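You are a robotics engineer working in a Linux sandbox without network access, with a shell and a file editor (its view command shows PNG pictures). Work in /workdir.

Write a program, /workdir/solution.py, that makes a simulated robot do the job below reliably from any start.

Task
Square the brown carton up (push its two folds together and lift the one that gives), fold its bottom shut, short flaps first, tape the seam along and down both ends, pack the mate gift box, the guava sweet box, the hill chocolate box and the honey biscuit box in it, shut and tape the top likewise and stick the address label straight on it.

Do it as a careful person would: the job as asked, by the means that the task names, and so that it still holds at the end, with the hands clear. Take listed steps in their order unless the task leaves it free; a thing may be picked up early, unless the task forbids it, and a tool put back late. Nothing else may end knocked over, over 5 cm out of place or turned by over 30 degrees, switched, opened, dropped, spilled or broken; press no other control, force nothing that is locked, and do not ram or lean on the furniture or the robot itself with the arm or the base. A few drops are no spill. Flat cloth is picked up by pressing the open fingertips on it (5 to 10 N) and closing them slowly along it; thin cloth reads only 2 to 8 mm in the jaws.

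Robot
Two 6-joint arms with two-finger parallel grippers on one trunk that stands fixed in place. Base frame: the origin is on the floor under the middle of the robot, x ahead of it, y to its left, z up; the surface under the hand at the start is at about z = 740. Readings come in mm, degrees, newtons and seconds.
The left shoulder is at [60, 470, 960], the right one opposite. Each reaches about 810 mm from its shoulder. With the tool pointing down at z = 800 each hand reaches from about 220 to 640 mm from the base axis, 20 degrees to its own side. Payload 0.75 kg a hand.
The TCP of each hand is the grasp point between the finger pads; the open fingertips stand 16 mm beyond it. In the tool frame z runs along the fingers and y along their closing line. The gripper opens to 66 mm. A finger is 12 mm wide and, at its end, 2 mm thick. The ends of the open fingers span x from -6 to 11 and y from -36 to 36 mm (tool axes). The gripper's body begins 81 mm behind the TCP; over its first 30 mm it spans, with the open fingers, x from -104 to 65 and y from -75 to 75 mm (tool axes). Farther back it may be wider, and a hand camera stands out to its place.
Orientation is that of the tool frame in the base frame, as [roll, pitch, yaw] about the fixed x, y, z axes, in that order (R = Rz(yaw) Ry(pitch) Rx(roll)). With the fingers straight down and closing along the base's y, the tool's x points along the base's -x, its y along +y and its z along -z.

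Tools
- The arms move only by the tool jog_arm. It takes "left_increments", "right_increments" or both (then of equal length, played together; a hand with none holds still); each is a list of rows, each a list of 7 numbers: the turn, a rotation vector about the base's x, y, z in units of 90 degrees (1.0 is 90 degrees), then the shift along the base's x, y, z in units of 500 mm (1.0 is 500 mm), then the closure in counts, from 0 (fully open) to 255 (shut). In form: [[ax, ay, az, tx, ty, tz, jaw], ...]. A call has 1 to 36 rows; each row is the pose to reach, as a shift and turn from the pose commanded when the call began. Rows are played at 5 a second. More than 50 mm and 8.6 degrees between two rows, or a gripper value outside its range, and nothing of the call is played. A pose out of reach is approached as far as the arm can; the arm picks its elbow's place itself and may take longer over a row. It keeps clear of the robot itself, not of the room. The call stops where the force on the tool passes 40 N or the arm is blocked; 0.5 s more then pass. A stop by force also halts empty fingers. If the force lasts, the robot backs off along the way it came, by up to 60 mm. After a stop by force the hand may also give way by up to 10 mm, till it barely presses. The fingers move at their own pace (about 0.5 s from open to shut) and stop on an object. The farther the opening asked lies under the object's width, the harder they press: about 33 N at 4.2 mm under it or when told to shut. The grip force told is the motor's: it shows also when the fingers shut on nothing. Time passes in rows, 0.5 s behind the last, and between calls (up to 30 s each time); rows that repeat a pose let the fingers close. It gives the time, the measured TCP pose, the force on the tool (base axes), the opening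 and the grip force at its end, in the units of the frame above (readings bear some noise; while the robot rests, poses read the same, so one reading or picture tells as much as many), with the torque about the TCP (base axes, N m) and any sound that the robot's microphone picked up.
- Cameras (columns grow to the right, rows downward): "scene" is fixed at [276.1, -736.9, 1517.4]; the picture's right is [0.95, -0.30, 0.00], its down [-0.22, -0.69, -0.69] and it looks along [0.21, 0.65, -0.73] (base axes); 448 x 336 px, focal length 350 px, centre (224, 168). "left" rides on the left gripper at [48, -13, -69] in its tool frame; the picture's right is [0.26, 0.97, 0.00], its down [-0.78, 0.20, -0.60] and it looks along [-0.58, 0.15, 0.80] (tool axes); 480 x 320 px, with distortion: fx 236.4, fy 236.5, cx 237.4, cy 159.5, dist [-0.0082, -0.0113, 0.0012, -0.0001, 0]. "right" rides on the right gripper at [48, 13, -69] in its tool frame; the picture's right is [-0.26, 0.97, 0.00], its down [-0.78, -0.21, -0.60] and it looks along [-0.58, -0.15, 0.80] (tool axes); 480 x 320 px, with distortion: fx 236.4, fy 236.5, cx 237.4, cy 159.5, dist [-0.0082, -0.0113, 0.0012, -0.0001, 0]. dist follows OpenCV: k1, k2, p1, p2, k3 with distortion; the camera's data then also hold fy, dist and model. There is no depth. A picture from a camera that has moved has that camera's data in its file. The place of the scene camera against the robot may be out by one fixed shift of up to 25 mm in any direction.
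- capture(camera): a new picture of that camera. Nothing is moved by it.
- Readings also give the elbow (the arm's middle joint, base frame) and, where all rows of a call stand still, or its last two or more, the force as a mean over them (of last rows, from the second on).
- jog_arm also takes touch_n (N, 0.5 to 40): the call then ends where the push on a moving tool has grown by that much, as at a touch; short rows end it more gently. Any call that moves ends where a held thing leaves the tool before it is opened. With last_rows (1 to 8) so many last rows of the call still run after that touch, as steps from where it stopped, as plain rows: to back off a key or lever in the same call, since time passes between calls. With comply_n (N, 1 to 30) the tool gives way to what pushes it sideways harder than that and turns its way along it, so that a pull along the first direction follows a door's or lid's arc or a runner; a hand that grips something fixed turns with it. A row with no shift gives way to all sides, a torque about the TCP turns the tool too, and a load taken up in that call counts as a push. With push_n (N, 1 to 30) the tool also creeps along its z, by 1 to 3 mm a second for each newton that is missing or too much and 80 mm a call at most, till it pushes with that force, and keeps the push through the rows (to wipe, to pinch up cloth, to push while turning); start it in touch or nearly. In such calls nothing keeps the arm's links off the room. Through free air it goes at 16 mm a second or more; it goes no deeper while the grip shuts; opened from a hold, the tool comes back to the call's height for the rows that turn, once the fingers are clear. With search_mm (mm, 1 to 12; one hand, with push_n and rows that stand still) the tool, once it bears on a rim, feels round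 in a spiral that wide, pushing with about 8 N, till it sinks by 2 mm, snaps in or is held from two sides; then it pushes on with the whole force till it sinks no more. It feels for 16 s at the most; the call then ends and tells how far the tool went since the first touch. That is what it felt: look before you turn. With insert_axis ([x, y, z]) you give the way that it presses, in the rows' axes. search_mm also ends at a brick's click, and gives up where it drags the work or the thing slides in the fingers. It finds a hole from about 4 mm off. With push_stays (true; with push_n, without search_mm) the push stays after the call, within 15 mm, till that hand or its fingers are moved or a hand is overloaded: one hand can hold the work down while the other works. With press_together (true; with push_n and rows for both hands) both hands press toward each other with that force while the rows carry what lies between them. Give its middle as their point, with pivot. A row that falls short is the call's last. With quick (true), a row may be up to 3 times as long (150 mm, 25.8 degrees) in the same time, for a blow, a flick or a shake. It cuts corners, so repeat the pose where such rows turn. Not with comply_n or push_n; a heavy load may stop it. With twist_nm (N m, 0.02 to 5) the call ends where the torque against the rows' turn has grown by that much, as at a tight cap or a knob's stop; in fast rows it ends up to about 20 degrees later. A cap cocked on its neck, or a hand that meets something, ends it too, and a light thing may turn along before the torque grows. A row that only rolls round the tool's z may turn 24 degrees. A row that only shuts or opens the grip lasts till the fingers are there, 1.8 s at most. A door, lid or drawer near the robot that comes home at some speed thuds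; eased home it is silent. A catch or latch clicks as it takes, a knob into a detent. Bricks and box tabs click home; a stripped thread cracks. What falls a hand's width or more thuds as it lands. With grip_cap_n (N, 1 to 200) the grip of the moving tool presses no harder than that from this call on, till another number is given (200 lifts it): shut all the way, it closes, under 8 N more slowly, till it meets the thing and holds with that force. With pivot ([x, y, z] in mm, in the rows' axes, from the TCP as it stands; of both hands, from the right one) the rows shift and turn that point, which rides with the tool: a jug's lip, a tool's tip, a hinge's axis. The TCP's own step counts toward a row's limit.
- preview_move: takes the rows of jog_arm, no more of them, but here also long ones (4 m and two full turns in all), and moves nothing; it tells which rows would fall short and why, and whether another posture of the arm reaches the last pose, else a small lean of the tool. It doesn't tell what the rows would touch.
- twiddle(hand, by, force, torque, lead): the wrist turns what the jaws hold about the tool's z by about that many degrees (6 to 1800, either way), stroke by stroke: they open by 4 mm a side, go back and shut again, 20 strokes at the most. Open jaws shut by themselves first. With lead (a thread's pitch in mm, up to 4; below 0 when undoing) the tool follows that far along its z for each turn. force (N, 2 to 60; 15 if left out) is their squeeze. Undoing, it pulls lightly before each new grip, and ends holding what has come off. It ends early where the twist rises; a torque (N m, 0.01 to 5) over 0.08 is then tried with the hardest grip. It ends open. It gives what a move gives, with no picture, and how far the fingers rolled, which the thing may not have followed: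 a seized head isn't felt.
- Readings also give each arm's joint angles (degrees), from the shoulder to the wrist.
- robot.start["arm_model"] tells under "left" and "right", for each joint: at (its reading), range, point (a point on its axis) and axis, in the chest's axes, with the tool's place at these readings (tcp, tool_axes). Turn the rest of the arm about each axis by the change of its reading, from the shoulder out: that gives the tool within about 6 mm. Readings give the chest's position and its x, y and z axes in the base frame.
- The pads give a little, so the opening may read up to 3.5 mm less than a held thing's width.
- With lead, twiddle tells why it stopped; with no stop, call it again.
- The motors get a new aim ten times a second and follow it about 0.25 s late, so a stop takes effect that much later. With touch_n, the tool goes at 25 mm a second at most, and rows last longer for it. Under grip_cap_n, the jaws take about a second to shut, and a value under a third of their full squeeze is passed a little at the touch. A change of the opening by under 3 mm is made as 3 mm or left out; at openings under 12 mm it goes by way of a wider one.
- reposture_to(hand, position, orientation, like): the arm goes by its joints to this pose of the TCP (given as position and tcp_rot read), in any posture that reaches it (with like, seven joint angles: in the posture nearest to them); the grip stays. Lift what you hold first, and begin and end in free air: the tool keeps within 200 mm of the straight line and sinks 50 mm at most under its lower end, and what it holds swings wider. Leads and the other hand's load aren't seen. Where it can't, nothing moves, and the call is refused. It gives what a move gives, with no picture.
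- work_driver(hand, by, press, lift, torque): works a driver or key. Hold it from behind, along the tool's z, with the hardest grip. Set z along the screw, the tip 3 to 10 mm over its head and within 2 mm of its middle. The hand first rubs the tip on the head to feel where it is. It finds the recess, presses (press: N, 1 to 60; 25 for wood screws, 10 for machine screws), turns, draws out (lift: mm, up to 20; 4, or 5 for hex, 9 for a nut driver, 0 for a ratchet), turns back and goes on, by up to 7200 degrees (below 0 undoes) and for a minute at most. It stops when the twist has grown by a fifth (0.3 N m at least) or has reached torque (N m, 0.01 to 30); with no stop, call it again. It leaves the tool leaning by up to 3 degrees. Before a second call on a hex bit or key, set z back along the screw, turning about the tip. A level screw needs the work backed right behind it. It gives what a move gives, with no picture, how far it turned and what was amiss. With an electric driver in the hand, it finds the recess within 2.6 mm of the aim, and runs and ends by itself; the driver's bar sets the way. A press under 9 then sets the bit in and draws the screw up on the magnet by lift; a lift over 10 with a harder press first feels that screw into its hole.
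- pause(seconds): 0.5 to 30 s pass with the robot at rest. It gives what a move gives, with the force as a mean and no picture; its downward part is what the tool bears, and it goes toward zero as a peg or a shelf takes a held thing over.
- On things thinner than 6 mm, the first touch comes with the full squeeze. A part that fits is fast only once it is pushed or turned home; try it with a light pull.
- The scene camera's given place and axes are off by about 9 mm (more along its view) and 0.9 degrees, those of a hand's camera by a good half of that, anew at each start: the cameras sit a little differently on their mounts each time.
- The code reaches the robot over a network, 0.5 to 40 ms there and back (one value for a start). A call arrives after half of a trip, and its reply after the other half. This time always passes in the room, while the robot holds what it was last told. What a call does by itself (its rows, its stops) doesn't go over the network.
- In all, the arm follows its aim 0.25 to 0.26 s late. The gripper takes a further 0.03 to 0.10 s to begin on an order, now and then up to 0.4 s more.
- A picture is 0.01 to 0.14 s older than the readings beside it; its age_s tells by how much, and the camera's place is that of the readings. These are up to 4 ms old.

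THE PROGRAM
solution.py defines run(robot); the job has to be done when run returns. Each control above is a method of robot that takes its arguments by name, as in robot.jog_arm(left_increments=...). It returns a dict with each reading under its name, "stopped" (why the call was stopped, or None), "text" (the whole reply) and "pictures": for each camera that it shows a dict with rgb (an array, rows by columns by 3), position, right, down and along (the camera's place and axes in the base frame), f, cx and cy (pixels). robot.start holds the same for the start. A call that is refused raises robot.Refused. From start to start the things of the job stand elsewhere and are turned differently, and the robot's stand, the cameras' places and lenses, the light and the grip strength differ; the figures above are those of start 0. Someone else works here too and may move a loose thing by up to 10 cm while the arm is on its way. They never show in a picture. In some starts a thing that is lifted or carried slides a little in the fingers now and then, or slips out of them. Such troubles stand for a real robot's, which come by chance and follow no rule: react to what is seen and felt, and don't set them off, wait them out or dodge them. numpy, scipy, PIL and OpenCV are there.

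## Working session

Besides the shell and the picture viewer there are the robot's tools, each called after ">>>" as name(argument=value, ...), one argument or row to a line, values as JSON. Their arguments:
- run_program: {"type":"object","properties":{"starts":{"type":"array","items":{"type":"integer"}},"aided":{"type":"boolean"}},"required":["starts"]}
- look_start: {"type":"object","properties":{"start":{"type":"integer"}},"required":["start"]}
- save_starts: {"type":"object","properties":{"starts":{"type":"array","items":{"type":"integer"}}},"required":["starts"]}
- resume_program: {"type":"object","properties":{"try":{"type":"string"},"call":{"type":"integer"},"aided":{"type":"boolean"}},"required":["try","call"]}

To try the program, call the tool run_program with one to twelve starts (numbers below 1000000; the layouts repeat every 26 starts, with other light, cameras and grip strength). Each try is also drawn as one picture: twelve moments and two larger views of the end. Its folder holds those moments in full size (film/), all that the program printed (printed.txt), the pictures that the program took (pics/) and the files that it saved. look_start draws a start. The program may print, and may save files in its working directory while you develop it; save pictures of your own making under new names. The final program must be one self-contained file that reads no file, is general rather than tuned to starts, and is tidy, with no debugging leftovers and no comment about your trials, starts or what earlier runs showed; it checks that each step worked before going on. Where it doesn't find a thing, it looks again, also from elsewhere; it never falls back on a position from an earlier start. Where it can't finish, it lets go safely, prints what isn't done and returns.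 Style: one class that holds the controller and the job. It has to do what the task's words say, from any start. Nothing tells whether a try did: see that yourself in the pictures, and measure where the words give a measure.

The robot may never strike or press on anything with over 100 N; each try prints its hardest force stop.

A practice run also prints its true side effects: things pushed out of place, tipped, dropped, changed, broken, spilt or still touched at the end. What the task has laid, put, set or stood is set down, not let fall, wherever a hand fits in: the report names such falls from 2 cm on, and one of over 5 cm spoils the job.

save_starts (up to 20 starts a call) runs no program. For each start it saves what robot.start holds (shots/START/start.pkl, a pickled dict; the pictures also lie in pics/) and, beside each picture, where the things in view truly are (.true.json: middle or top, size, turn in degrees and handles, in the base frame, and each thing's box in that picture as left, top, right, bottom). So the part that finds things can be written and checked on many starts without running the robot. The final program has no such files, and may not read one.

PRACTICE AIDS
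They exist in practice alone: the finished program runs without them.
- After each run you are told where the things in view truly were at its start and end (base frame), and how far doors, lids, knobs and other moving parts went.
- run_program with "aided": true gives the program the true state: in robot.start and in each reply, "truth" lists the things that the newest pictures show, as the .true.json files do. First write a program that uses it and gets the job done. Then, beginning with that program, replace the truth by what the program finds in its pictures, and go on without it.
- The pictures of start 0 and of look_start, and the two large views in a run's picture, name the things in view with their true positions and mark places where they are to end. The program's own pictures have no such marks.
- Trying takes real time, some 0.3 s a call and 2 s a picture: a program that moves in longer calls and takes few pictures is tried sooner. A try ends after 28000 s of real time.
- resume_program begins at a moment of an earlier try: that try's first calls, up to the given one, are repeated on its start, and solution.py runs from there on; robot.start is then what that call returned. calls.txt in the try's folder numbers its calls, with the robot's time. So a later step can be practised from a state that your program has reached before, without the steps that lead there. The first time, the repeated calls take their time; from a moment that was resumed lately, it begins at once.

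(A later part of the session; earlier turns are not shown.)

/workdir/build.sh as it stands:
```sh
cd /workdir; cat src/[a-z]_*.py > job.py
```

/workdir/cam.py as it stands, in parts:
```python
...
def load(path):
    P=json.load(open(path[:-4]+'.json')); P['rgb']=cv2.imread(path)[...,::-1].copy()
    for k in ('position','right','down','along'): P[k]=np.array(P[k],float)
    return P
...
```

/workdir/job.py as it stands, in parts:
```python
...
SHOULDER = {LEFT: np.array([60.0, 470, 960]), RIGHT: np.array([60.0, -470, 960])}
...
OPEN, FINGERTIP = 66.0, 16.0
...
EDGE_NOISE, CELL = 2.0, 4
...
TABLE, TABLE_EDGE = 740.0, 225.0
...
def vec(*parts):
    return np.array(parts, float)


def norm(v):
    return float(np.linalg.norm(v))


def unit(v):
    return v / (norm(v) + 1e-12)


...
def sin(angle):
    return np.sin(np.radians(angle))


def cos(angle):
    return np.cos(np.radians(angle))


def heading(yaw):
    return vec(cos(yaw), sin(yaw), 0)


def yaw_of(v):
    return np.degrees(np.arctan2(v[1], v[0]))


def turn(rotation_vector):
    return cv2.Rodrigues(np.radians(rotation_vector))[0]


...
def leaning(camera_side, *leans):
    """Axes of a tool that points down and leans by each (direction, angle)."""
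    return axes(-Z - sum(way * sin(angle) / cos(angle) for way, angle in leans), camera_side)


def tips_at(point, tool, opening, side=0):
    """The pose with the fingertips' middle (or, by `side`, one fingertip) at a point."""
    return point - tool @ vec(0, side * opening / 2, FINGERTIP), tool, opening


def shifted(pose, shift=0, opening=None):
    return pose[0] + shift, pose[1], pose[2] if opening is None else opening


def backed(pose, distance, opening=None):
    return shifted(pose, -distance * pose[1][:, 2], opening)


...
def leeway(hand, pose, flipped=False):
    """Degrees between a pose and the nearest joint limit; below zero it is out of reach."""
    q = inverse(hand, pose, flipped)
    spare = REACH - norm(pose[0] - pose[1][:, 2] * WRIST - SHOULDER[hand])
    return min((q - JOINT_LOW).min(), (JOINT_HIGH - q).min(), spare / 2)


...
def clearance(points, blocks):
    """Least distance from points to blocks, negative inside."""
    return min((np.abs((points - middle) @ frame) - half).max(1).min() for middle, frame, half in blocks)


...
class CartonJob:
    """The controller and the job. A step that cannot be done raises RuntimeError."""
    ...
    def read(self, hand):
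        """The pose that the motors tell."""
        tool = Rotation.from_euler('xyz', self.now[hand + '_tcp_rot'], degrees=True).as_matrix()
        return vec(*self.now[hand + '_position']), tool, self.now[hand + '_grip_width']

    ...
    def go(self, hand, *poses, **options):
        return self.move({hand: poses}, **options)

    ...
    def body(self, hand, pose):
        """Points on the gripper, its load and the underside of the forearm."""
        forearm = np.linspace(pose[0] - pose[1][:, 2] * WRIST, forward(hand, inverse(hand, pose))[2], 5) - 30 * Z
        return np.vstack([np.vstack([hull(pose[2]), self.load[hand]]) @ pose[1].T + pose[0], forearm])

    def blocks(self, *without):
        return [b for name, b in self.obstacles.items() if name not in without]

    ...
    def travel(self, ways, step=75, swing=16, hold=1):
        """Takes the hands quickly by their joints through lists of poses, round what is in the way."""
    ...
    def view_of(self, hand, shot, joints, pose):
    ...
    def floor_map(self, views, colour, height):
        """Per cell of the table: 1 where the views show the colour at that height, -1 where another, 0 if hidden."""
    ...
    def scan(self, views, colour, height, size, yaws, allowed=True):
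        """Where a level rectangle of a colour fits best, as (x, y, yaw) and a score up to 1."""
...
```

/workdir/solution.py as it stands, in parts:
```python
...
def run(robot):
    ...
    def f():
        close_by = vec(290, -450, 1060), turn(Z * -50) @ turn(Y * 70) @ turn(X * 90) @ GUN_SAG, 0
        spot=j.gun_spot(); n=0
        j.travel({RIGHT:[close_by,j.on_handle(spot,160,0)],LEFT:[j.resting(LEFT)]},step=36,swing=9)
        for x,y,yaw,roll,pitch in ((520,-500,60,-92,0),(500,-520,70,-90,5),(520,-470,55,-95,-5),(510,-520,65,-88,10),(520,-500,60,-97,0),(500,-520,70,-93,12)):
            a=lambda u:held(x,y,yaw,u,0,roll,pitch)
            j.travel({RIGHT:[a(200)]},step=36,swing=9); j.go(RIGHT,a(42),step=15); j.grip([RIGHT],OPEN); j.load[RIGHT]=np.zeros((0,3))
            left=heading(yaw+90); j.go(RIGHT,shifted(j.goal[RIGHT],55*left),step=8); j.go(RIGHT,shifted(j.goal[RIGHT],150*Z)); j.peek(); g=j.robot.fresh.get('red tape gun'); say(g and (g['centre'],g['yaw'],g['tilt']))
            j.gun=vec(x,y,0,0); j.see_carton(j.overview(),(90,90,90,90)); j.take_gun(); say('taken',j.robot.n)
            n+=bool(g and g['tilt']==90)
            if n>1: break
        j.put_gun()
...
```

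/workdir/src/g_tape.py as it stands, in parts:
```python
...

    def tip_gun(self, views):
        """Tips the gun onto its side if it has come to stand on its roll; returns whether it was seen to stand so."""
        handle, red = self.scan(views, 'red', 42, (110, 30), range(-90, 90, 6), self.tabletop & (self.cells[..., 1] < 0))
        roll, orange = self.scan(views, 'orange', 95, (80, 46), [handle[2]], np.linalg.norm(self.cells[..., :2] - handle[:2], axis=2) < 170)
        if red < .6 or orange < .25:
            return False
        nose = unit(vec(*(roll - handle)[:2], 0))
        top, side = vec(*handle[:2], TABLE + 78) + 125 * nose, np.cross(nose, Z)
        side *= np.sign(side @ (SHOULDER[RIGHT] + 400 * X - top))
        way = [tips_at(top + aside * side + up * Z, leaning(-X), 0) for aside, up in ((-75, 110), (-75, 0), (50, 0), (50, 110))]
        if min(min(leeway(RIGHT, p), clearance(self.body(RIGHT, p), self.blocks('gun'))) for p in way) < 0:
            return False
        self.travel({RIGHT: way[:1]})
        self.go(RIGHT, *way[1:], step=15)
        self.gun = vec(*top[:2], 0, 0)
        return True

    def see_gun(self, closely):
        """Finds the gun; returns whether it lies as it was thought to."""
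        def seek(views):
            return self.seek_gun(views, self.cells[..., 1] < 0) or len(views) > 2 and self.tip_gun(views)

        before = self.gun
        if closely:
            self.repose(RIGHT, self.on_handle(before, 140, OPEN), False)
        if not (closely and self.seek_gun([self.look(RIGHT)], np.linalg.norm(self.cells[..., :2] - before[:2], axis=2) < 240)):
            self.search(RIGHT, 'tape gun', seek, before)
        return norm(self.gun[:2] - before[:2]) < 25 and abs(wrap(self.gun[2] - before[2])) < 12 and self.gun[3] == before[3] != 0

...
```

View /workdir/view/a.png

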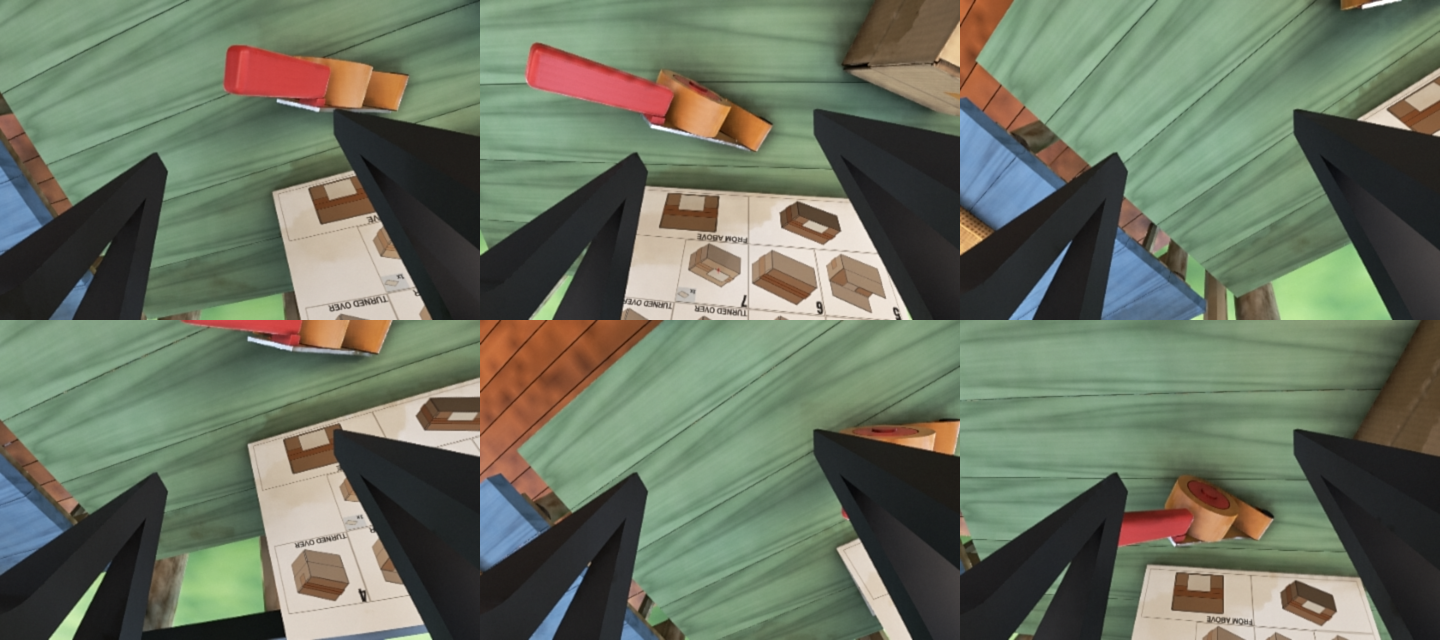

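```bash
cd /workdir; cat > t_up.py <<'E'
import sys,pickle,glob,types
from job import *
np.set_printoptions(precision=2,suppress=True)
run,ck,ns=sys.argv[1],sys.argv[2],list(map(int,sys.argv[3:]))
R='/workdir/runs/%s_start%s/'%tuple(run.split('_'))
j=CartonJob.__new__(CartonJob); j.__dict__.update(pickle.load(open('/workdir/runs/'+ck+'.pkl','rb'))[1]); j.obstacles.pop('gun')
views=[]
for n in ns:
    v=pickle.load(open(R+'v%03d.pkl'%n,'rb')); views.append(j.view_of(v['hand'],v['shot'],v['joints'],v['pose']))
    g=v['truth'].get('red tape gun')
    c=[(*j.scan(views,'red',up,(l,30),range(-90,90,6),j.tabletop&(j.cells[...,1]<0)),a) for up,l,a in ((42,110,125),(175,80,66))]
    handle,s,a=max(c,key=lambda c:c[1])
    near=np.linalg.norm(j.cells[...,:2]-handle[:2],axis=2)<170
    roll,o=j.scan(views,'orange',85,(80,46),[handle[2]],near)
    nose = unit(vec(*(roll - handle)[:2], 0))
    top, side = vec(*handle[:2], TABLE + 78) + a * nose, np.cross(nose, Z)
    print(n,g and (g['centre'],g['yaw']),'handle',handle,['%.2f'%k[1] for k in c],roll,'%.2f'%o,'top',top,'yaw %.0f'%yaw_of(nose))
    side *= np.sign(side @ (SHOULDER[RIGHT] + 400 * X - top))
    for s in (side,-side):
      for lean in (0,25):
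        way = [tips_at(top + aside * s + up * Z, leaning(-X,(-s,lean)), 0) for aside, up in ((-75, 170), (-75, 0), (50, 0), (50, 110))]
        if n==ns[-1]: print('   ',s,lean,[(round(leeway(RIGHT, p)), round(clearance(j.body(RIGHT, p), j.blocks('gun')))) for p in way])
E
python3 t_up.py 113_53 106_start53/ck06 230 232 234 236 238 240; python3 t_up.py 111_53 106_start53/ck06 244 246 248 250;  python3 t_up.py 106_53 106_start53/ck11 366 368 370 372
```

```text
230 ([488.0, -451.0, 827.0], 62.0) handle [ 464. -500.   60.] ['0.62', '0.91'] [ 576. -404.   60.] 0.17 top [ 514.11 -457.05  818.  ] yaw 41
232 ([488.0, -451.0, 827.0], 62.0) handle [ 464. -504.   66.] ['0.55', '0.84'] [ 528. -356.   66.] 0.29 top [ 490.2  -443.42  818.  ] yaw 67
234 ([488.0, -451.0, 827.0], 62.0) handle [ 464. -504.   66.] ['0.38', '0.85'] [ 528. -356.   66.] 0.29 top [ 490.2  -443.42  818.  ] yaw 67
236 ([488.0, -451.0, 827.0], 62.0) handle [ 464. -500.   66.] ['0.42', '0.85'] [ 528. -356.   66.] 0.27 top [ 490.81 -439.69  818.  ] yaw 66
238 ([488.0, -451.0, 827.0], 62.0) handle [ 464. -500.   66.] ['0.42', '0.84'] [ 528. -356.   66.] 0.26 top [ 490.81 -439.69  818.  ] yaw 66
240 ([488.0, -451.0, 827.0], 62.0) handle [ 464. -500.   66.] ['0.26', '0.81'] [ 524. -368.   66.] 0.15 top [ 491.31 -439.92  818.  ] yaw 66
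    [-0.91  0.41 -0.  ] 0 [(17, 151), (33, 78), (51, 78), (56, 102)]
    [-0.91  0.41 -0.  ] 25 [(-22, 190), (2, 75), (36, 75), (30, 103)]
    [ 0.91 -0.41  0.  ] 0 [(46, 102), (54, 78), (37, 78), (39, 126)]
    [ 0.91 -0.41  0.  ] 25 [(62, 102), (46, 75), (47, 75), (58, 113)]
244 ([317.0, -428.0, 789.0], 106.0) handle [ 340. -508.  -78.] ['0.91', '0.62'] [ 296. -344.  -78.] 0.60 top [ 307.61 -387.27  818.  ] yaw 105
246 ([317.0, -428.0, 789.0], 106.0) handle [ 340. -508.  -78.] ['0.90', '0.60'] [ 292. -348.  -78.] 0.35 top [ 304.08 -388.27  818.  ] yaw 107
248 ([317.0, -428.0, 789.0], 106.0) handle [ 340. -508.  -78.] ['0.91', '0.40'] [ 292. -348.  -78.] 0.35 top [ 304.08 -388.27  818.  ] yaw 107
250 ([317.0, -428.0, 789.0], 106.0) handle [ 340. -508.  -78.] ['0.90', '0.40'] [ 292. -348.  -78.] 0.35 top [ 304.08 -388.27  818.  ] yaw 107
    [ 0.96  0.29 -0.  ] 0 [(44, 78), (25, 20), (50, 78), (59, 99)]
    [ 0.96  0.29 -0.  ] 25 [(34, 66), (7, -18), (30, 54), (40, 102)]
    [-0.96 -0.29  0.  ] 0 [(47, 91), (55, 78), (29, 41), (41, 71)]
    [-0.96 -0.29  0.  ] 25 [(21, 64), (43, 52), (47, 63), (39, 89)]
366 ([358.0, -577.0, 789.0], 76.0) handle [ 340. -660.   72.] ['0.90', '0.58'] [ 376. -500.   72.] 0.82 top [ 367.44 -538.05  818.  ] yaw 77
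368 ([358.0, -577.0, 789.0], 76.0) handle [ 336. -664.   72.] ['0.86', '0.43'] [ 376. -508.   72.] 0.60 top [ 367.05 -542.92  818.  ] yaw 76
370 ([358.0, -577.0, 789.0], 76.0) handle [ 340. -660.   72.] ['0.88', '0.37'] [ 376. -508.   72.] 0.60 top [ 368.81 -538.36  818.  ] yaw 77
372 ([358.0, -577.0, 789.0], 76.0) handle [ 336. -664.   78.] ['0.89', '0.35'] [ 376. -504.   78.] 0.59 top [ 366.32 -542.73  818.  ] yaw 76
    [ 0.97 -0.24  0.  ] 0 [(47, 125), (36, 68), (54, 78), (57, 178)]
    [ 0.97 -0.24  0.  ] 25 [(39, 91), (17, 28), (41, 75), (50, 138)]
    [-0.97  0.24 -0.  ] 0 [(45, 224), (50, 78), (41, 68), (51, 106)]
    [-0.97  0.24 -0.  ] 25 [(15, 230), (34, 75), (53, 75), (37, 124)]
```

```bash
cd /workdir; python3 - <<'E'
import re
s=open('src/g_tape.py').read()
a=s.index('    def tip_gun'); b=s.index('    def see_gun')
s=s[:a]+'''    def tip_gun(self, views):
        """Tips the gun onto its side if it stands on its roll, handle down or up; returns whether it was seen to."""
        handle, score, ahead = max(((*self.scan(views, 'red', up, (length, 30), range(0, 180, 6), self.tabletop & (self.cells[..., 1] < 0)), ahead)
                                    for up, length, ahead in ((42, 110, 125), (175, 80, 66))), key=lambda found: found[1])
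        if score < .7:
            return False
        middle, nose, orange = vec(*handle[:2], TABLE), heading(handle[2]), self.floor_map(views, 'orange', 85).clip(0)
        nose = max(nose, -nose, key=lambda way: orange[np.linalg.norm(self.cells - middle - ahead * way, axis=2) < 70].sum())
        top, side = middle + ahead * nose + 78 * Z, np.cross(nose, Z)
        side *= np.sign(side @ (SHOULDER[RIGHT] + 400 * X - top))
        tool = leaning(min(nose, -nose, side, -side, key=lambda way: way[0]))
        sweep = [tips_at(top + aside * side + up * Z, tool, 0) for aside, up in ((-75, 170), (-75, 0), (50, 0), (50, 110))]
        if min(min(leeway(RIGHT, p), clearance(self.body(RIGHT, p), self.blocks('gun'))) for p in sweep) < 0:
            return False
        self.travel({RIGHT: sweep[:1]})
        self.go(RIGHT, *sweep[1:], step=15)
        self.gun = vec(*top[:2], 0, 0)
        return True

'''+s[b:]
open('src/g_tape.py','w').write(s)
E
sh build.sh; sed -i 's/if n>1: break/if n>2: break/' solution.py
```

```text
(no output)
```

>>> resume_program(
  try="106_start53",
  call=184,
  aided=true,
)

```text
start 53: the program ran to its end; ended at 315 s after 24 calls; force stops 0; side effects: none; picture: runs/114_start53/film.png
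truly, at the start (base frame, mm): brown carton middle [329.0, -183.0, 742.0], turned -99.0 degrees; mate gift box middle [477.0, 21.0, 760.0], turned -14.0 degrees; brown carton inside top [284.0, -176.0, 828.0], turned -99.0 degrees; guava sweet box middle [274.0, 159.0, 757.0], turned 28.0 degrees; hill chocolate box middle [513.0, 188.0, 753.0], turned 13.0 degrees; honey biscuit box middle [391.0, 173.0, 760.0], turned -62.0 degrees; address label middle [603.0, 21.0, 815.0], turned -103.0 degrees; brown carton left wall middle [334.0, -148.0, 749.0], turned to 2.0 degrees (shut 90.0, open 0.0); brown carton left top flap middle [423.0, -162.0, 749.0], turned to 0.0 degrees (shut 90.0, open 0.0); brown carton front top flap middle [421.0, -197.0, 742.0], turned to 0.0 degrees (shut 90.0, open 0.0); brown carton left bottom flap middle [245.0, -134.0, 749.0], turned to 0.0 degrees (shut 90.0, open 0.0); brown carton front bottom flap middle [236.0, -169.0, 742.0], turned to 0.0 degrees (shut 90.0, open 0.0); brown carton back wall middle [303.0, -351.0, 752.0], turned to 178.0 degrees (shut 90.0, open 0.0); brown carton back top flap middle [396.0, -365.0, 752.0], turned to 0.0 degrees (shut 90.0, open 0.0); brown carton back bottom flap middle [210.0, -336.0, 752.0], turned to 0.0 degrees (shut 90.0, open 0.0); brown carton right wall middle [297.0, -386.0, 745.0], turned to 2.0 degrees (shut 90.0, open 0.0)
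truly, at the end (base frame, mm): brown carton middle [397.0, -10.0, 876.0], turned 159.0 degrees; brown carton inside top [365.0, -91.0, 921.0], turned 159.0 degrees; guava sweet box middle [274.0, 159.0, 757.0], turned 28.0 degrees; hill chocolate box middle [508.0, 170.0, 753.0], turned 90.0 degrees; honey biscuit box middle [404.0, 213.0, 760.0], turned -89.0 degrees; address label middle [603.0, 21.0, 815.0], turned -103.0 degrees; brown carton back wall middle [334.0, -172.0, 876.0], turned to 89.7 degrees (shut 90.0, open 0.0); brown carton back bottom flap middle [350.0, -132.0, 929.0], turned to 87.7 degrees (shut 90.0, open 0.0); red tape gun middle [548.0, -453.0, 827.0], turned 47.0 degrees; brown carton front bottom flap middle [381.0, -50.0, 929.0], turned to 87.6 degrees (shut 90.0, open 0.0); brown carton right bottom flap middle [293.0, -62.0, 924.0], turned to 89.6 degrees (shut 90.0, open 0.0); brown carton right wall middle [252.0, -47.0, 876.0], turned to 90.3 degrees (shut 90.0, open 0.0); brown carton back top flap middle [335.0, -172.0, 783.0], turned to 0.9 degrees (shut 90.0, open 0.0); brown carton left top flap middle [479.0, -136.0, 787.0], turned to 0.0 degrees (shut 90.0, open 0.0); brown carton front top flap middle [397.0, -10.0, 783.0], turned to -0.0 degrees (shut 90.0, open 0.0); brown carton right top flap middle [252.0, -47.0, 787.0], turned to -0.0 degrees (shut 90.0, open 0.0)
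truly, parts that move: brown carton left wall turns from 90 (shut) to 0 (open) degrees: 2 at the start, 2 to 90.3 on the way, 90.3 at the end; brown carton left top flap turns from 90 (shut) to 0 (open) degrees: 0 at the start, 0 to 0 on the way, 0 at the end; brown carton front top flap turns from 90 (shut) to 0 (open) degrees: 0 at the start, 0 to 0 on the way, -0 at the end; brown carton left bottom flap turns from 90 (shut) to 0 (open) degrees: 0 at the start, 0 to 89.6 on the way, 89.6 at the end; brown carton front bottom flap turns from 90 (shut) to 0 (open) degrees: 0 at the start, 0 to 87.6 on the way, 87.6 at the end; brown carton back wall turns from 90 (shut) to 0 (open) degrees: 178 at the start, 89.7 to 178 on the way, 89.7 at the end; brown carton back top flap turns from 90 (shut) to 0 (open) degrees: 0 at the start, 0 to 0.9 on the way, 0.9 at the end; brown carton back bottom flap turns from 90 (shut) to 0 (open) degrees: 0 at the start, 0 to 87.7 on the way, 87.7 at the end
([548.0, -453.0, 827.0], 47.0, 90)
FAILED at call 207 ne 104, in guarded
    try: f(); say('== done: call',j.robot.n)
         ~^^
  File "solution.py", line 18, in f
    j.gun=vec(x,y,0,0); j.see_carton(j.overview(),(90,90,90,90)); j.take_gun(); say('taken',j.robot.n)
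                                                                  ~~~~~~~~~~^^
  File "/workdir/job.py", line 1528, in take_gun
    if not self.see_gun(handy):
           ~~~~~~~~~~~~^^^^^^^
  File "/workdir/job.py", line 1464, in see_gun
    self.search(RIGHT, 'tape gun', seek, before)
    ~~~~~~~~~~~^^^^^^^^^^^^^^^^^^^^^^^^^^^^^^^^^
  File "/workdir/job.py", line 853, in search
    raise RuntimeError(f'the {what} is not to be seen')
RuntimeError: the tape gun is not to be seen
```

```bash
cd /workdir; cat runs/114_start53/log.txt | sed -E 's/front \[[^r]*(red|$)/\1/; s/q \[[^]]*\]//; s/back wall.*red/red/; s/T front.*red/T red/' | grep -A1 -E 'tip_gun|FAIL' | cut -c1-200 | head -50
```

```text
FAILED at call 207 ne 104, in guarded
    try: f(); say('== done: call',j.robot.n)
```

```bash
cd /workdir; grep -E '^#.* look' runs/114_start53/log.txt | cut -c1-60 | tail -8; cat > t_up.py <<'E'
import sys,pickle,glob,types
from job import *
np.set_printoptions(precision=2,suppress=True)
run,ck,ns=sys.argv[1],sys.argv[2],list(map(int,sys.argv[3:]))
R='/workdir/runs/%s_start%s/'%tuple(run.split('_'))
j=CartonJob.__new__(CartonJob); j.__dict__.update(pickle.load(open('/workdir/runs/'+ck+'.pkl','rb'))[1]); j.obstacles.pop('gun')
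views=[]
for n in ns:
    v=pickle.load(open(R+'v%03d.pkl'%n,'rb')); views.append(j.view_of(v['hand'],v['shot'],v['joints'],v['pose']))
    g=v['truth'].get('red tape gun')
    c=[(*j.scan(views,'red',up,(l,30),range(0,180,6),j.tabletop&(j.cells[...,1]<0)),a) for up,l,a in ((42,110,125),(175,80,66))]
    handle,s,ahead=max(c,key=lambda c:c[1])
    middle, nose, orange = vec(*handle[:2], TABLE), heading(handle[2]), j.floor_map(views, 'orange', 85).clip(0)
    nose = max(nose, -nose, key=lambda way: orange[np.linalg.norm(j.cells - middle - ahead * way, axis=2) < 70].sum())
    top, side = middle + ahead * nose + 78 * Z, np.cross(nose, Z)
    print(n,g and (g['centre'],g['yaw']),'handle',handle,['%.2f'%k[1] for k in c],'top',top,'yaw %.0f'%yaw_of(nose))
    side *= np.sign(side @ (SHOULDER[RIGHT] + 400 * X - top))
    tool = leaning(min(nose, -nose, side, -side, key=lambda way: way[0]))
    for s in (side,-side):
        way = [tips_at(top + aside * s + up * Z, tool, 0) for aside, up in ((-75, 170), (-75, 0), (50, 0), (50, 110))]
        if n==ns[-1]: print('   ',s,[(round(leeway(RIGHT, p)), round(clearance(j.body(RIGHT, p), j.blocks('gun')))) for p in way])
E
python3 t_up.py 114_53 106_start53/ck06 $(grep -E '^#.* look.*search' runs/114_start53/log.txt | sed -E 's/^#([0-9]+).*/\1/')
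```

```text
#194 look left overview:1034>look:564 front [397.0, -10.0, 8
#195 look right overview:1034>look:564 front [397.0, -10.0, 
#197 look right take_gun:1528>see_gun:1464>search:850>look:5
#199 look right take_gun:1528>see_gun:1464>search:850>look:5
#201 look right take_gun:1528>see_gun:1464>search:850>look:5
#203 look right take_gun:1528>see_gun:1464>search:850>look:5
#205 look right take_gun:1528>see_gun:1464>search:850>look:5
#207 look right take_gun:1528>see_gun:1464>search:850>look:5
197 ([548.0, -453.0, 827.0], 47.0) handle [ 516. -496.   66.] ['0.68', '0.84'] top [ 542.84 -435.71  818.  ] yaw 66
199 ([548.0, -453.0, 827.0], 47.0) handle [ 516. -492.   72.] ['0.58', '0.79'] top [ 536.4  -429.23  818.  ] yaw 72
201 ([548.0, -453.0, 827.0], 47.0) handle [ 516. -488.   72.] ['0.32', '0.72'] top [ 536.4  -425.23  818.  ] yaw 72
203 ([548.0, -453.0, 827.0], 47.0) handle [ 516. -492.   60.] ['0.28', '0.77'] top [ 549.   -434.84  818.  ] yaw 60
205 ([548.0, -453.0, 827.0], 47.0) handle [ 516. -492.   60.] ['0.24', '0.73'] top [ 549.   -434.84  818.  ] yaw 60
207 ([548.0, -453.0, 827.0], 47.0) handle [ 516. -492.   60.] ['0.20', '0.71'] top [ 549.   -434.84  818.  ] yaw 60
    [-0.87  0.5  -0.  ] [(-16, 177), (16, 78), (41, 78), (50, 109)]
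    [ 0.87 -0.5   0.  ] [(42, 91), (44, 78), (26, 78), (13, 157)]
```

```bash
cd /workdir; python3 - <<'E'
s=open('src/g_tape.py').read()
a=s.index('    def tip_gun'); b=s.index('    def see_gun')
s=s[:a]+'''    def tip_gun(self, views):
        """Tips the gun onto its side if it is seen to stand on its roll, handle down or up; returns whether it did."""
        handle, score, ahead = max(((*self.scan(views, 'red', up, (length, 30), range(0, 180, 6), self.tabletop & (self.cells[..., 1] < 0)), ahead)
                                    for up, length, ahead in ((42, 110, 125), (175, 80, 66))), key=lambda found: found[1])
        middle, nose, orange = vec(*handle[:2], TABLE), heading(handle[2]), self.floor_map(views, 'orange', 85).clip(0)
        nose = max(nose, -nose, key=lambda way: orange[np.linalg.norm(self.cells - middle - ahead * way, axis=2) < 70].sum())
        top, across = middle + ahead * nose + 78 * Z, np.cross(nose, Z)
        tool = leaning(min(nose, -nose, across, -across, key=lambda way: way[0]))
        for side in sorted((across, -across), key=lambda way: way @ (top - SHOULDER[RIGHT] - 400 * X)) if score > .6 else ():
            sweep = [tips_at(top + aside * side + up * Z, tool, 0) for aside, up in ((-70, 120), (-70, 0), (45, 0), (45, 110))]
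            if min(min(leeway(RIGHT, p), clearance(self.body(RIGHT, p), self.blocks('gun'))) for p in sweep) > 0:
                self.travel({RIGHT: sweep[:1]})
                self.go(RIGHT, *sweep[1:], step=15)
                self.gun = vec(*top[:2], 0, 0)
                return True
        return False

'''+s[b:]
open('src/g_tape.py','w').write(s)
E
sh build.sh; head -5 solution.py
```

```text
import sys; sys.path.insert(0,"/workdir")
from devrun import *
def run(robot):
    j=middle(robot,106,6,184); j.robot.more='gun'
    j.gun_home=j.gun.copy(); j.load[RIGHT]=(GUN_HULL-GUN_GRIP)@GUN_SAG; j.obstacles.pop('gun',None)
```

>>> resume_program(
  try="106_start53",
  call=184,
  aided=true,
)

```text
start 53: the program ran to its end; ended at 433 s after 98 calls; force stops 0; side effects: none; picture: runs/115_start53/film.png
truly, at the start (base frame, mm): brown carton middle [329.0, -183.0, 742.0], turned -99.0 degrees; mate gift box middle [477.0, 21.0, 760.0], turned -14.0 degrees; brown carton inside top [284.0, -176.0, 828.0], turned -99.0 degrees; guava sweet box middle [274.0, 159.0, 757.0], turned 28.0 degrees; hill chocolate box middle [513.0, 188.0, 753.0], turned 13.0 degrees; honey biscuit box middle [391.0, 173.0, 760.0], turned -62.0 degrees; address label middle [603.0, 21.0, 815.0], turned -103.0 degrees; brown carton left wall middle [334.0, -148.0, 749.0], turned to 2.0 degrees (shut 90.0, open 0.0); brown carton left top flap middle [423.0, -162.0, 749.0], turned to 0.0 degrees (shut 90.0, open 0.0); brown carton front top flap middle [421.0, -197.0, 742.0], turned to 0.0 degrees (shut 90.0, open 0.0); brown carton left bottom flap middle [245.0, -134.0, 749.0], turned to 0.0 degrees (shut 90.0, open 0.0); brown carton front bottom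 flap middle [236.0, -169.0, 742.0], turned to 0.0 degrees (shut 90.0, open 0.0); brown carton back wall middle [303.0, -351.0, 752.0], turned to 178.0 degrees (shut 90.0, open 0.0); brown carton back top flap middle [396.0, -365.0, 752.0], turned to 0.0 degrees (shut 90.0, open 0.0); brown carton back bottom flap middle [210.0, -336.0, 752.0], turned to 0.0 degrees (shut 90.0, open 0.0); brown carton right wall middle [297.0, -386.0, 745.0], turned to 2.0 degrees (shut 90.0, open 0.0)
truly, at the end (base frame, mm): brown carton middle [397.0, -10.0, 876.0], turned 159.0 degrees; brown carton inside top [365.0, -91.0, 921.0], turned 159.0 degrees; hill chocolate box middle [508.0, 170.0, 753.0], turned 90.0 degrees; honey biscuit box middle [404.0, 213.0, 760.0], turned -89.0 degrees; address label middle [603.0, 21.0, 815.0], turned -103.0 degrees; red tape gun middle [509.0, -410.0, 789.0], turned 57.0 degrees; brown carton left wall middle [479.0, -136.0, 876.0], turned to 90.3 degrees (shut 90.0, open 0.0); brown carton left bottom flap middle [439.0, -120.0, 924.0], turned to 89.6 degrees (shut 90.0, open 0.0); brown carton back wall middle [334.0, -172.0, 876.0], turned to 89.7 degrees (shut 90.0, open 0.0); brown carton back bottom flap middle [350.0, -132.0, 929.0], turned to 87.7 degrees (shut 90.0, open 0.0); brown carton left top flap middle [479.0, -136.0, 787.0], turned to 0.0 degrees (shut 90.0, open 0.0); leaflet middle [757.0, -347.0, 873.0], turned -92.0 degrees; brown carton back top flap middle [335.0, -172.0, 783.0], turned to 0.9 degrees (shut 90.0, open 0.0); brown carton front bottom flap middle [381.0, -50.0, 929.0], turned to 87.6 degrees (shut 90.0, open 0.0); brown carton right bottom flap middle [293.0, -62.0, 924.0], turned to 89.6 degrees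 (shut 90.0, open 0.0); brown carton right wall middle [252.0, -47.0, 876.0], turned to 90.3 degrees (shut 90.0, open 0.0)
truly, parts that move: brown carton left wall turns from 90 (shut) to 0 (open) degrees: 2 at the start, 2 to 90.3 on the way, 90.3 at the end; brown carton left top flap turns from 90 (shut) to 0 (open) degrees: 0 at the start, 0 to 0 on the way, 0 at the end; brown carton front top flap turns from 90 (shut) to 0 (open) degrees: 0 at the start, 0 to 0 on the way, -0 at the end; brown carton left bottom flap turns from 90 (shut) to 0 (open) degrees: 0 at the start, 0 to 89.6 on the way, 89.6 at the end; brown carton front bottom flap turns from 90 (shut) to 0 (open) degrees: 0 at the start, 0 to 87.6 on the way, 87.6 at the end; brown carton back wall turns from 90 (shut) to 0 (open) degrees: 178 at the start, 89.7 to 178 on the way, 89.7 at the end; brown carton back top flap turns from 90 (shut) to 0 (open) degrees: 0 at the start, 0 to 0.9 on the way, 0.9 at the end; brown carton back bottom flap turns from 90 (shut) to 0 (open) degrees: 0 at the start, 0 to 87.7 on the way, 87.7 at the end
([527.0, -430.0, 827.0], 45.0, 90)
FAILED at call 281 Traceback (most recent call last):
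  File "/workdir/devrun.py", line 104, in guarded
    try: f(); say('== done: call',j.robot.n)
         ~^^
  File "solution.py", line 18, in f
    j.gun=vec(x,y,0,0); j.see_carton(j.overview(),(90,90,90,90)); j.take_gun(); say('taken',j.robot.n)
                                                                  ~~~~~~~~~~^^
  File "/workdir/job.py", line 1534, in take_gun
    raise RuntimeError('the tape gun is not to be gripped')
RuntimeError: the tape gun is not to be gripped
```

```bash
cd /workdir; cat runs/115_start53/log.txt | sed -E 's/front \[[^r]*(red|$)/\1/; s/q \[[^]]*\]//; s/back wall.*red/red/; s/T front.*red/T red/' | grep -A1 -E 'tip_gun|FAIL' | cut -c1-200 | head -50
```

```text
#202 t312 26>see_gun:1462>search:851>seek:1456>tip_gun:1447>travel:532 rows 5 | r tips [ 592.  -439.6  943.2] lag [-6.6 -2.  -5.2] F [0.9 0.3 3.2] w 0.0  
      T red [527.0, -430.0, 827.0] 45.0 90 
#203 t317 take_gun:1526>see_gun:1462>search:851>seek:1456>tip_gun:1448 rows 25 | r tips [ 488.7 -386.6  933.2] lag [-3.   2.5 -5.2] F [ 1.  -0.8 -3.9] w 0.0  
      T red [418.0, -439.0, 789.0] 63.0 90 
--
#214 t328 26>see_gun:1462>search:851>seek:1456>tip_gun:1447>travel:532 rows 4 | r tips [ 383.9 -374.8  944.1] lag [-2.2  2.3 -6.1] F [5.8 2.  0.8] w 0.0  
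      T red [418.0, -439.0, 789.0] 63.0 90 
#215 t333 take_gun:1526>see_gun:1462>search:851>seek:1456>tip_gun:1448 rows 25 | r tips [ 485.5 -431.3  933.5] lag [-4.3  1.4 -5.5] F [ 0.4  0.3 -3.2] w 0.0  
      T red [481.0, -478.0, 789.0] 40.0 90 
--
#222 t341 26>see_gun:1462>search:851>seek:1456>tip_gun:1447>travel:532 rows 5 | r tips [ 561.  -518.   941.3] lag [-3.2  2.8 -3.3] F [-9.3  0.4 -1.6] w 0.0  
      T red [481.0, -478.0, 789.0] 40.0 90 
#223 t346 take_gun:1526>see_gun:1462>search:851>seek:1456>tip_gun:1448 rows 25 | r tips [ 493.6 -423.4  930.5] lag [-3.3  1.3 -2.5] F [ 0.1 -0.5 -4.2] w 0.0  
      T red [443.0, -433.0, 789.0] 61.0 90 
--
#230 t353 26>see_gun:1462>search:851>seek:1456>tip_gun:1447>travel:532 rows 5 | r tips [ 410.1 -371.9  944.7] lag [-4.4  3.5 -6.7] F [7.4 2.4 1. ] w 0.0  
      T red [443.0, -433.0, 789.0] 61.0 90 
#231 t359 take_gun:1526>see_gun:1462>search:851>seek:1456>tip_gun:1448 rows 25 | r tips [ 509.3 -429.   932. ] lag [-4.   3.1 -3.9] F [-0.3 -1.3 -3.4] w 0.0  
      T red [505.0, -474.0, 789.0] 38.0 90 
--
#242 t372 26>see_gun:1462>search:851>seek:1456>tip_gun:1447>travel:532 rows 5 | r tips [ 585.  -513.4  948.3] lag [ -3.    2.2 -10.3] F [-10.7   0.3  -2.5] w 0.0  
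      T red [505.0, -474.0, 789.0] 38.0 90 
#243 t378 take_gun:1526>see_gun:1462>search:851>seek:1456>tip_gun:1448 rows 25 | r tips [ 519.3 -419.6  932.8] lag [-5.   1.5 -4.8] F [-0.7  0.6 -4.2] w 0.0  
      T red [470.0, -429.0, 789.0] 60.0 90 
--
#250 t385 26>see_gun:1462>search:851>seek:1456>tip_gun:1447>travel:532 rows 6 | r tips [ 436.4 -359.3  942.7] lag [-6.6 -1.2 -4.7] F [7.4 2.2 0.3] w 0.0  
      T red [470.0, -429.0, 789.0] 60.0 90 
#251 t390 take_gun:1526>see_gun:1462>search:851>seek:1456>tip_gun:1448 rows 25 | r tips [ 532.4 -420.3  932.7] lag [-3.1  2.4 -4.7] F [-0.1  0.4 -4. ] w 0.0  
      T red [530.0, -465.0, 789.0] 38.0 90 
--
#258 t398 26>see_gun:1462>search:851>seek:1456>tip_gun:1447>travel:532 rows 5 | r tips [ 609.5 -505.5  945.9] lag [-3.6  2.3 -7.9] F [-13.1   0.6  -1.8] w 0.0  
      T red [530.0, -465.0, 789.0] 38.0 90 
#259 t403 take_gun:1526>see_gun:1462>search:851>seek:1456>tip_gun:1448 rows 25 | r tips [ 541.2 -412.2  929.8] lag [-2.9  2.1 -1.8] F [ 0.  -0.3 -3.4] w 0.0  
      T red [495.0, -420.0, 789.0] 60.0 90 
--
#266 t410 26>see_gun:1462>search:851>seek:1456>tip_gun:1447>travel:532 rows 5 | r tips [ 580.3 -420.2  944.8] lag [-5.3 -2.2 -6.8] F [0.1 1.  2.7] w 0.0  
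      T red [495.0, -420.0, 789.0] 60.0 90 
#267 t416 take_gun:1526>see_gun:1462>search:851>seek:1456>tip_gun:1448 rows 25 | r tips [ 479.8 -367.   931.7] lag [-4.5  2.2 -3.7] F [ 0.   0.1 -3.6] w 0.0  
      T red [434.0, -391.0, 789.0] 81.0 90 
--
#280 t428 26>see_gun:1462>search:851>seek:1456>tip_gun:1447>travel:532 rows 5 | r tips [ 379.9 -345.5  943.9] lag [-2.7  2.6 -5.9] F [ 7.1  2.2 -0.5] w 0.0  
      T red [434.0, -391.0, 789.0] 81.0 90 
#281 t433 take_gun:1526>see_gun:1462>search:851>seek:1456>tip_gun:1448 rows 25 | r tips [ 492.9 -368.9  932.2] lag [-3.2  2.1 -4.2] F [-0.3  0.5 -3.4] w 0.0  
      T red [509.0, -410.0, 789.0] 57.0 90 
FAILED at call 281 Traceback (most recent call last):
  File "/workdir/devrun.py", line 104, in guarded
```

```bash
cd /workdir; cat > t_up.py <<'E'
import sys,pickle,glob,types
from job import *
np.set_printoptions(precision=1,suppress=True)
run,ck,ns=sys.argv[1],sys.argv[2],list(map(int,sys.argv[3:]))
R='/workdir/runs/%s_start%s/'%tuple(run.split('_'))
j=CartonJob.__new__(CartonJob); j.__dict__.update(pickle.load(open('/workdir/runs/'+ck+'.pkl','rb'))[1]); j.obstacles.pop('gun')
views=[]
for n in ns:
    v=pickle.load(open(R+'v%03d.pkl'%n,'rb')); views.append(j.view_of(v['hand'],v['shot'],v['joints'],v['pose']))
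    if len(views)<3: continue
    g=v['truth'].get('red tape gun')
    c=[(*j.scan(views,'red',up,(l,30),range(0,180,6),j.tabletop&(j.cells[...,1]<0)),up) for up,l in ((42,110),(175,80))]
    handle,s,up=max(c,key=lambda c:c[1])
    foot=vec(*handle[:2],TABLE); rays=j.cells-foot
    w=j.floor_map(views,'orange',70).clip(0)*(np.linalg.norm(rays,axis=2)<180)
    nose=unit(np.tensordot(w,rays,2)); across=np.cross(nose,Z)
    print(n,g and (g['handles'],g['yaw']),'handle',handle,['%.2f'%k[1] for k in c],'yaw %.0f'%yaw_of(nose),w.sum()*16)
    for side in (across,-across):
      for end in (1,-1):
        edge=foot+25*side
        def pose(a,op): 
            r=turn(np.cross(Z,side)*a); return tips_at(edge+r@((up-18)*Z-25*side),r@leaning(end*nose),op)
        way=[backed(pose(0,OPEN),70),pose(0,OPEN),pose(55,0),backed(pose(55,OPEN),70)]
        if n==ns[-1]: print('   ',side,end,[(round(leeway(RIGHT, p)), round(clearance(j.body(RIGHT, p), j.blocks('gun')))) for p in way])
E
python3 t_up.py 114_53 106_start53/ck06 197 199 201; python3 t_up.py 113_53 106_start53/ck06 230 232 234; python3 t_up.py 111_53 106_start53/ck06 244 246 248;  python3 t_up.py 106_53 106_start53/ck11 366 368 370;  python3 t_up.py 115_53 106_start53/ck06 197 199 201
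```

```text
201 ([[515.0, -489.0, 908.0]], 47.0) handle [ 516. -488.   72.] ['0.32', '0.72'] yaw 53 2505.4902
    [ 0.8 -0.6  0. ] 1 [(41, 163), (47, 157), (-74, 102), (-102, 122)]
    [ 0.8 -0.6  0. ] -1 [(41, 160), (47, 157), (-74, 102), (-102, 122)]
    [-0.8  0.6 -0. ] 1 [(41, 163), (47, 157), (39, 61), (39, 32)]
    [-0.8  0.6 -0. ] -1 [(41, 160), (47, 157), (39, 32), (39, 19)]
234 ([[465.0, -495.0, 908.0]], 62.0) handle [ 464. -504.   66.] ['0.38', '0.85'] yaw 65 1108.1432
    [ 0.9 -0.4  0. ] 1 [(48, 178), (56, 157), (-60, 102), (-89, 122)]
    [ 0.9 -0.4  0. ] -1 [(48, 128), (56, 128), (-60, 102), (-89, 122)]
    [-0.9  0.4 -0. ] 1 [(48, 178), (56, 157), (16, 17), (15, 0)]
    [-0.9  0.4 -0. ] -1 [(48, 128), (56, 128), (16, 21), (15, 18)]
248 ([[343.0, -518.0, 772.0]], 106.0) handle [ 340. -508.  102.] ['0.91', '0.40'] yaw 107 902.3777
    [ 1.   0.3 -0. ] 1 [(45, 83), (42, 24), (21, 26), (13, 46)]
    [ 1.   0.3 -0. ] -1 [(45, 83), (42, 24), (21, 26), (13, 46)]
    [-1.  -0.3  0. ] 1 [(45, 83), (42, 24), (14, -19), (10, -28)]
    [-1.  -0.3  0. ] -1 [(45, 83), (42, 24), (14, -19), (10, -54)]
370 ([[336.0, -668.0, 772.0]], 76.0) handle [ 340. -660.   72.] ['0.88', '0.37'] yaw 157 4927.9316
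    [ 0.4  0.9 -0. ] 1 [(57, 84), (50, 24), (34, 26), (38, 46)]
    [ 0.4  0.9 -0. ] -1 [(6, 94), (6, 24), (34, 26), (38, 46)]
    [-0.4 -0.9  0. ] 1 [(57, 84), (50, 24), (27, 26), (28, 46)]
    [-0.4 -0.9  0. ] -1 [(6, 94), (6, 24), (27, 26), (28, 46)]
201 ([[493.0, -464.0, 908.0]], 45.0) handle [ 492. -464.   60.] ['0.29', '0.77'] yaw 46 1433.9608
    [ 0.7 -0.7  0. ] 1 [(40, 141), (40, 141), (-51, 102), (-78, 122)]
    [ 0.7 -0.7  0. ] -1 [(46, 143), (51, 143), (-51, 102), (-78, 122)]
    [-0.7  0.7 -0. ] 1 [(40, 141), (40, 141), (47, 50), (43, 30)]
    [-0.7  0.7 -0. ] -1 [(46, 143), (51, 143), (47, -10), (50, -29)]
```

```bash
cd /workdir; python3 - <<'E'
s=open('src/g_tape.py').read()
a=s.index('    def tip_gun'); b=s.index('    def see_gun')
s=s[:a]+'''    def tip_gun(self, views):
        """If the gun is seen to stand on its roll, handle down or up, tips it onto its side; returns whether it did."""
        def way(side, end):
            over, down, tipped = (tips_at(foot + (height * cos(angle) + 30 * sin(angle)) * Z, leaning(end * nose, (side * np.cross(nose, Z), angle)), OPEN)
                                  for height, angle in ((up + 55, 0), (up - 18, 0), (up - 18, 50)))
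            return over, down, shifted(down, 0, 0), shifted(tipped, 0, 0), tipped, backed(tipped, 70)

        def room(poses):
            return min(min(leeway(RIGHT, p), clearance(self.body(RIGHT, p), self.blocks('gun'))) for p in poses)

        handle, score, up = max(((*self.scan(views, 'red', up, (length, 30), range(0, 180, 6), self.tabletop & (self.cells[..., 1] < 0)), up)
                                 for up, length in ((42, 110), (175, 80))), key=lambda found: found[1])
        foot = vec(*handle[:2], TABLE)
        orange = self.floor_map(views, 'orange', 70).clip(0) * self.tabletop * (np.linalg.norm(self.cells - foot, axis=2) < 180)
        if score < .6 or orange.sum() * CELL ** 2 < 400:
            return False
        nose = unit(np.tensordot(orange, self.cells - foot, 2))
        poses = max(itertools.starmap(way, itertools.product((1, -1), repeat=2)), key=room)
        if room(poses) < 0:
            return False
        self.travel({RIGHT: poses[:1]})
        for pose in poses[1:]:
            self.go(RIGHT, pose, step=15, hold=2)
        self.gun = vec(*(foot + 80 * nose)[:2], 0, 0)
        return True

'''+s[b:]
open('src/g_tape.py','w').write(s)
E
sh build.sh
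```

```text
(no output)
```

>>> resume_program(
  try="106_start53",
  call=184,
  aided=true,
)

```text
start 53: the program ran to its end; ended at 326 s after 32 calls; force stops 0; side effects: none; picture: runs/116_start53/film.png
truly, at the start (base frame, mm): brown carton middle [329.0, -183.0, 742.0], turned -99.0 degrees; mate gift box middle [477.0, 21.0, 760.0], turned -14.0 degrees; brown carton inside top [284.0, -176.0, 828.0], turned -99.0 degrees; guava sweet box middle [274.0, 159.0, 757.0], turned 28.0 degrees; hill chocolate box middle [513.0, 188.0, 753.0], turned 13.0 degrees; honey biscuit box middle [391.0, 173.0, 760.0], turned -62.0 degrees; address label middle [603.0, 21.0, 815.0], turned -103.0 degrees; brown carton left wall middle [334.0, -148.0, 749.0], turned to 2.0 degrees (shut 90.0, open 0.0); brown carton left top flap middle [423.0, -162.0, 749.0], turned to 0.0 degrees (shut 90.0, open 0.0); brown carton front top flap middle [421.0, -197.0, 742.0], turned to 0.0 degrees (shut 90.0, open 0.0); brown carton left bottom flap middle [245.0, -134.0, 749.0], turned to 0.0 degrees (shut 90.0, open 0.0); brown carton front bottom flap middle [236.0, -169.0, 742.0], turned to 0.0 degrees (shut 90.0, open 0.0); brown carton back wall middle [303.0, -351.0, 752.0], turned to 178.0 degrees (shut 90.0, open 0.0); brown carton back top flap middle [396.0, -365.0, 752.0], turned to 0.0 degrees (shut 90.0, open 0.0); brown carton back bottom flap middle [210.0, -336.0, 752.0], turned to 0.0 degrees (shut 90.0, open 0.0); brown carton right wall middle [297.0, -386.0, 745.0], turned to 2.0 degrees (shut 90.0, open 0.0)
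truly, at the end (base frame, mm): brown carton middle [397.0, -10.0, 876.0], turned 159.0 degrees; mate gift box middle [333.0, 303.0, 760.0], turned -120.0 degrees; brown carton inside top [365.0, -91.0, 921.0], turned 159.0 degrees; guava sweet box middle [274.0, 159.0, 757.0], turned 28.0 degrees; hill chocolate box middle [508.0, 170.0, 753.0], turned 90.0 degrees; honey biscuit box middle [404.0, 213.0, 760.0], turned -89.0 degrees; address label middle [603.0, 21.0, 815.0], turned -103.0 degrees; red tape gun middle [459.0, -541.0, 789.0], turned 44.0 degrees; brown carton front bottom flap middle [381.0, -50.0, 929.0], turned to 87.6 degrees (shut 90.0, open 0.0); brown carton right bottom flap middle [293.0, -62.0, 924.0], turned to 89.6 degrees (shut 90.0, open 0.0); brown carton right wall middle [252.0, -47.0, 876.0], turned to 90.3 degrees (shut 90.0, open 0.0); brown carton back bottom flap middle [350.0, -132.0, 929.0], turned to 87.7 degrees (shut 90.0, open 0.0); brown carton left bottom flap middle [439.0, -120.0, 924.0], turned to 89.6 degrees (shut 90.0, open 0.0); brown carton front top flap middle [397.0, -10.0, 783.0], turned to -0.0 degrees (shut 90.0, open 0.0); brown carton back wall middle [334.0, -172.0, 876.0], turned to 89.7 degrees (shut 90.0, open 0.0); brown carton right top flap middle [252.0, -47.0, 787.0], turned to -0.0 degrees (shut 90.0, open 0.0)
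truly, parts that move: brown carton left wall turns from 90 (shut) to 0 (open) degrees: 2 at the start, 2 to 90.3 on the way, 90.3 at the end; brown carton left top flap turns from 90 (shut) to 0 (open) degrees: 0 at the start, 0 to 0 on the way, 0 at the end; brown carton front top flap turns from 90 (shut) to 0 (open) degrees: 0 at the start, 0 to 0 on the way, -0 at the end; brown carton left bottom flap turns from 90 (shut) to 0 (open) degrees: 0 at the start, 0 to 89.6 on the way, 89.6 at the end; brown carton front bottom flap turns from 90 (shut) to 0 (open) degrees: 0 at the start, 0 to 87.6 on the way, 87.6 at the end; brown carton back wall turns from 90 (shut) to 0 (open) degrees: 178 at the start, 89.7 to 178 on the way, 89.7 at the end; brown carton back top flap turns from 90 (shut) to 0 (open) degrees: 0 at the start, 0 to 0.9 on the way, 0.9 at the end; brown carton back bottom flap turns from 90 (shut) to 0 (open) degrees: 0 at the start, 0 to 87.7 on the way, 87.7 at the end
([518.0, -447.0, 825.0], 47.0, 90)
FAILED at call 215                                                  ~~~~~~~~~~^^
  File "/workdir/job.py", line 1535, in take_gun
    if not self.see_gun(handy):
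           ~~~~~~~~~~~~^^^^^^^
  File "/workdir/job.py", line 1471, in see_gun
    self.search(RIGHT, 'tape gun', seek, before)
    ~~~~~~~~~~~^^^^^^^^^^^^^^^^^^^^^^^^^^^^^^^^^
  File "/workdir/job.py", line 849, in search
    self.repose(hand, poses[0], False)
    ~~~~~~~~~~~^^^^^^^^^^^^^^^^^^^^^^^
  File "/workdir/job.py", line 544, in repose
    self.travel({hand: [pose]})
    ~~~~~~~~~~~^^^^^^^^^^^^^^^^
  File "/workdir/job.py", line 534, in travel
    raise RuntimeError('an arm was stopped on its way')
RuntimeError: an arm was stopped on its way
```

```bash
cd /workdir; cat runs/116_start53/log.txt | sed -E 's/front \[[^r]*(red|$)/\1/; s/q \[[^]]*\]//; s/back wall.*red/red/; s/T front.*red/T red/; s/^(#[0-9]+) .*(tip_gun)/\1 \2/' | grep -A1 -E 'tip_gun|FAIL' | cut -c1-170 | head -60
```

```text
#204 tip_gun:1456>travel:532 rows 8 | r tips [ 393.  -588.8  842.3] lag [-4.8  0.9 -5.3] F [ 5.3 -1.5 -2.2] w 65.7  
      T red [445.0, -525.0, 789.0] 47.0 90 
#205 tip_gun:1458 rows 7 | r tips [ 391.8 -588.6  769.7] lag [-3.5  0.7 -5.7] F [ 1.2 -0.4  2. ] w 65.7  
      T red [445.0, -525.0, 789.0] 47.0 90 
#206 tip_gun:1458 rows 3 | r tips [ 391.6 -588.6  769.2] lag [-3.3  0.7 -5.2] F [ 0.7 -0.6  3. ] w 33.8  
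      T red [446.0, -526.0, 789.0] 48.0 90 
#211 tip_gun:1458 rows 10 | r tips [ 391.7 -592.   777.1] lag [-7.8  8.  -3. ] F [ 5.6 -2.1 -4.6] w 33.8  
      T red [439.0, -524.0, 795.0] 57.0 113 
#212 tip_gun:1458 rows 3 | r tips [ 391.9 -591.7  778.5] lag [-8.   7.7 -4.4] F [ 4.3 -1.9 -3.2] w 65.7  
      T red [459.0, -541.0, 789.0] 44.0 90 
#213 tip_gun:1458 rows 7 | r tips [ 356.7 -555.9  826.9] lag [-12.5   7.8  -7.8] F [ 4.5 -1.  -3. ] w 65.7  
      T red [459.0, -541.0, 789.0] 44.0 90 
--
FAILED at call 215                                                  ~~~~~~~~~~^^
  File "/workdir/job.py", line 1535, in take_gun
```

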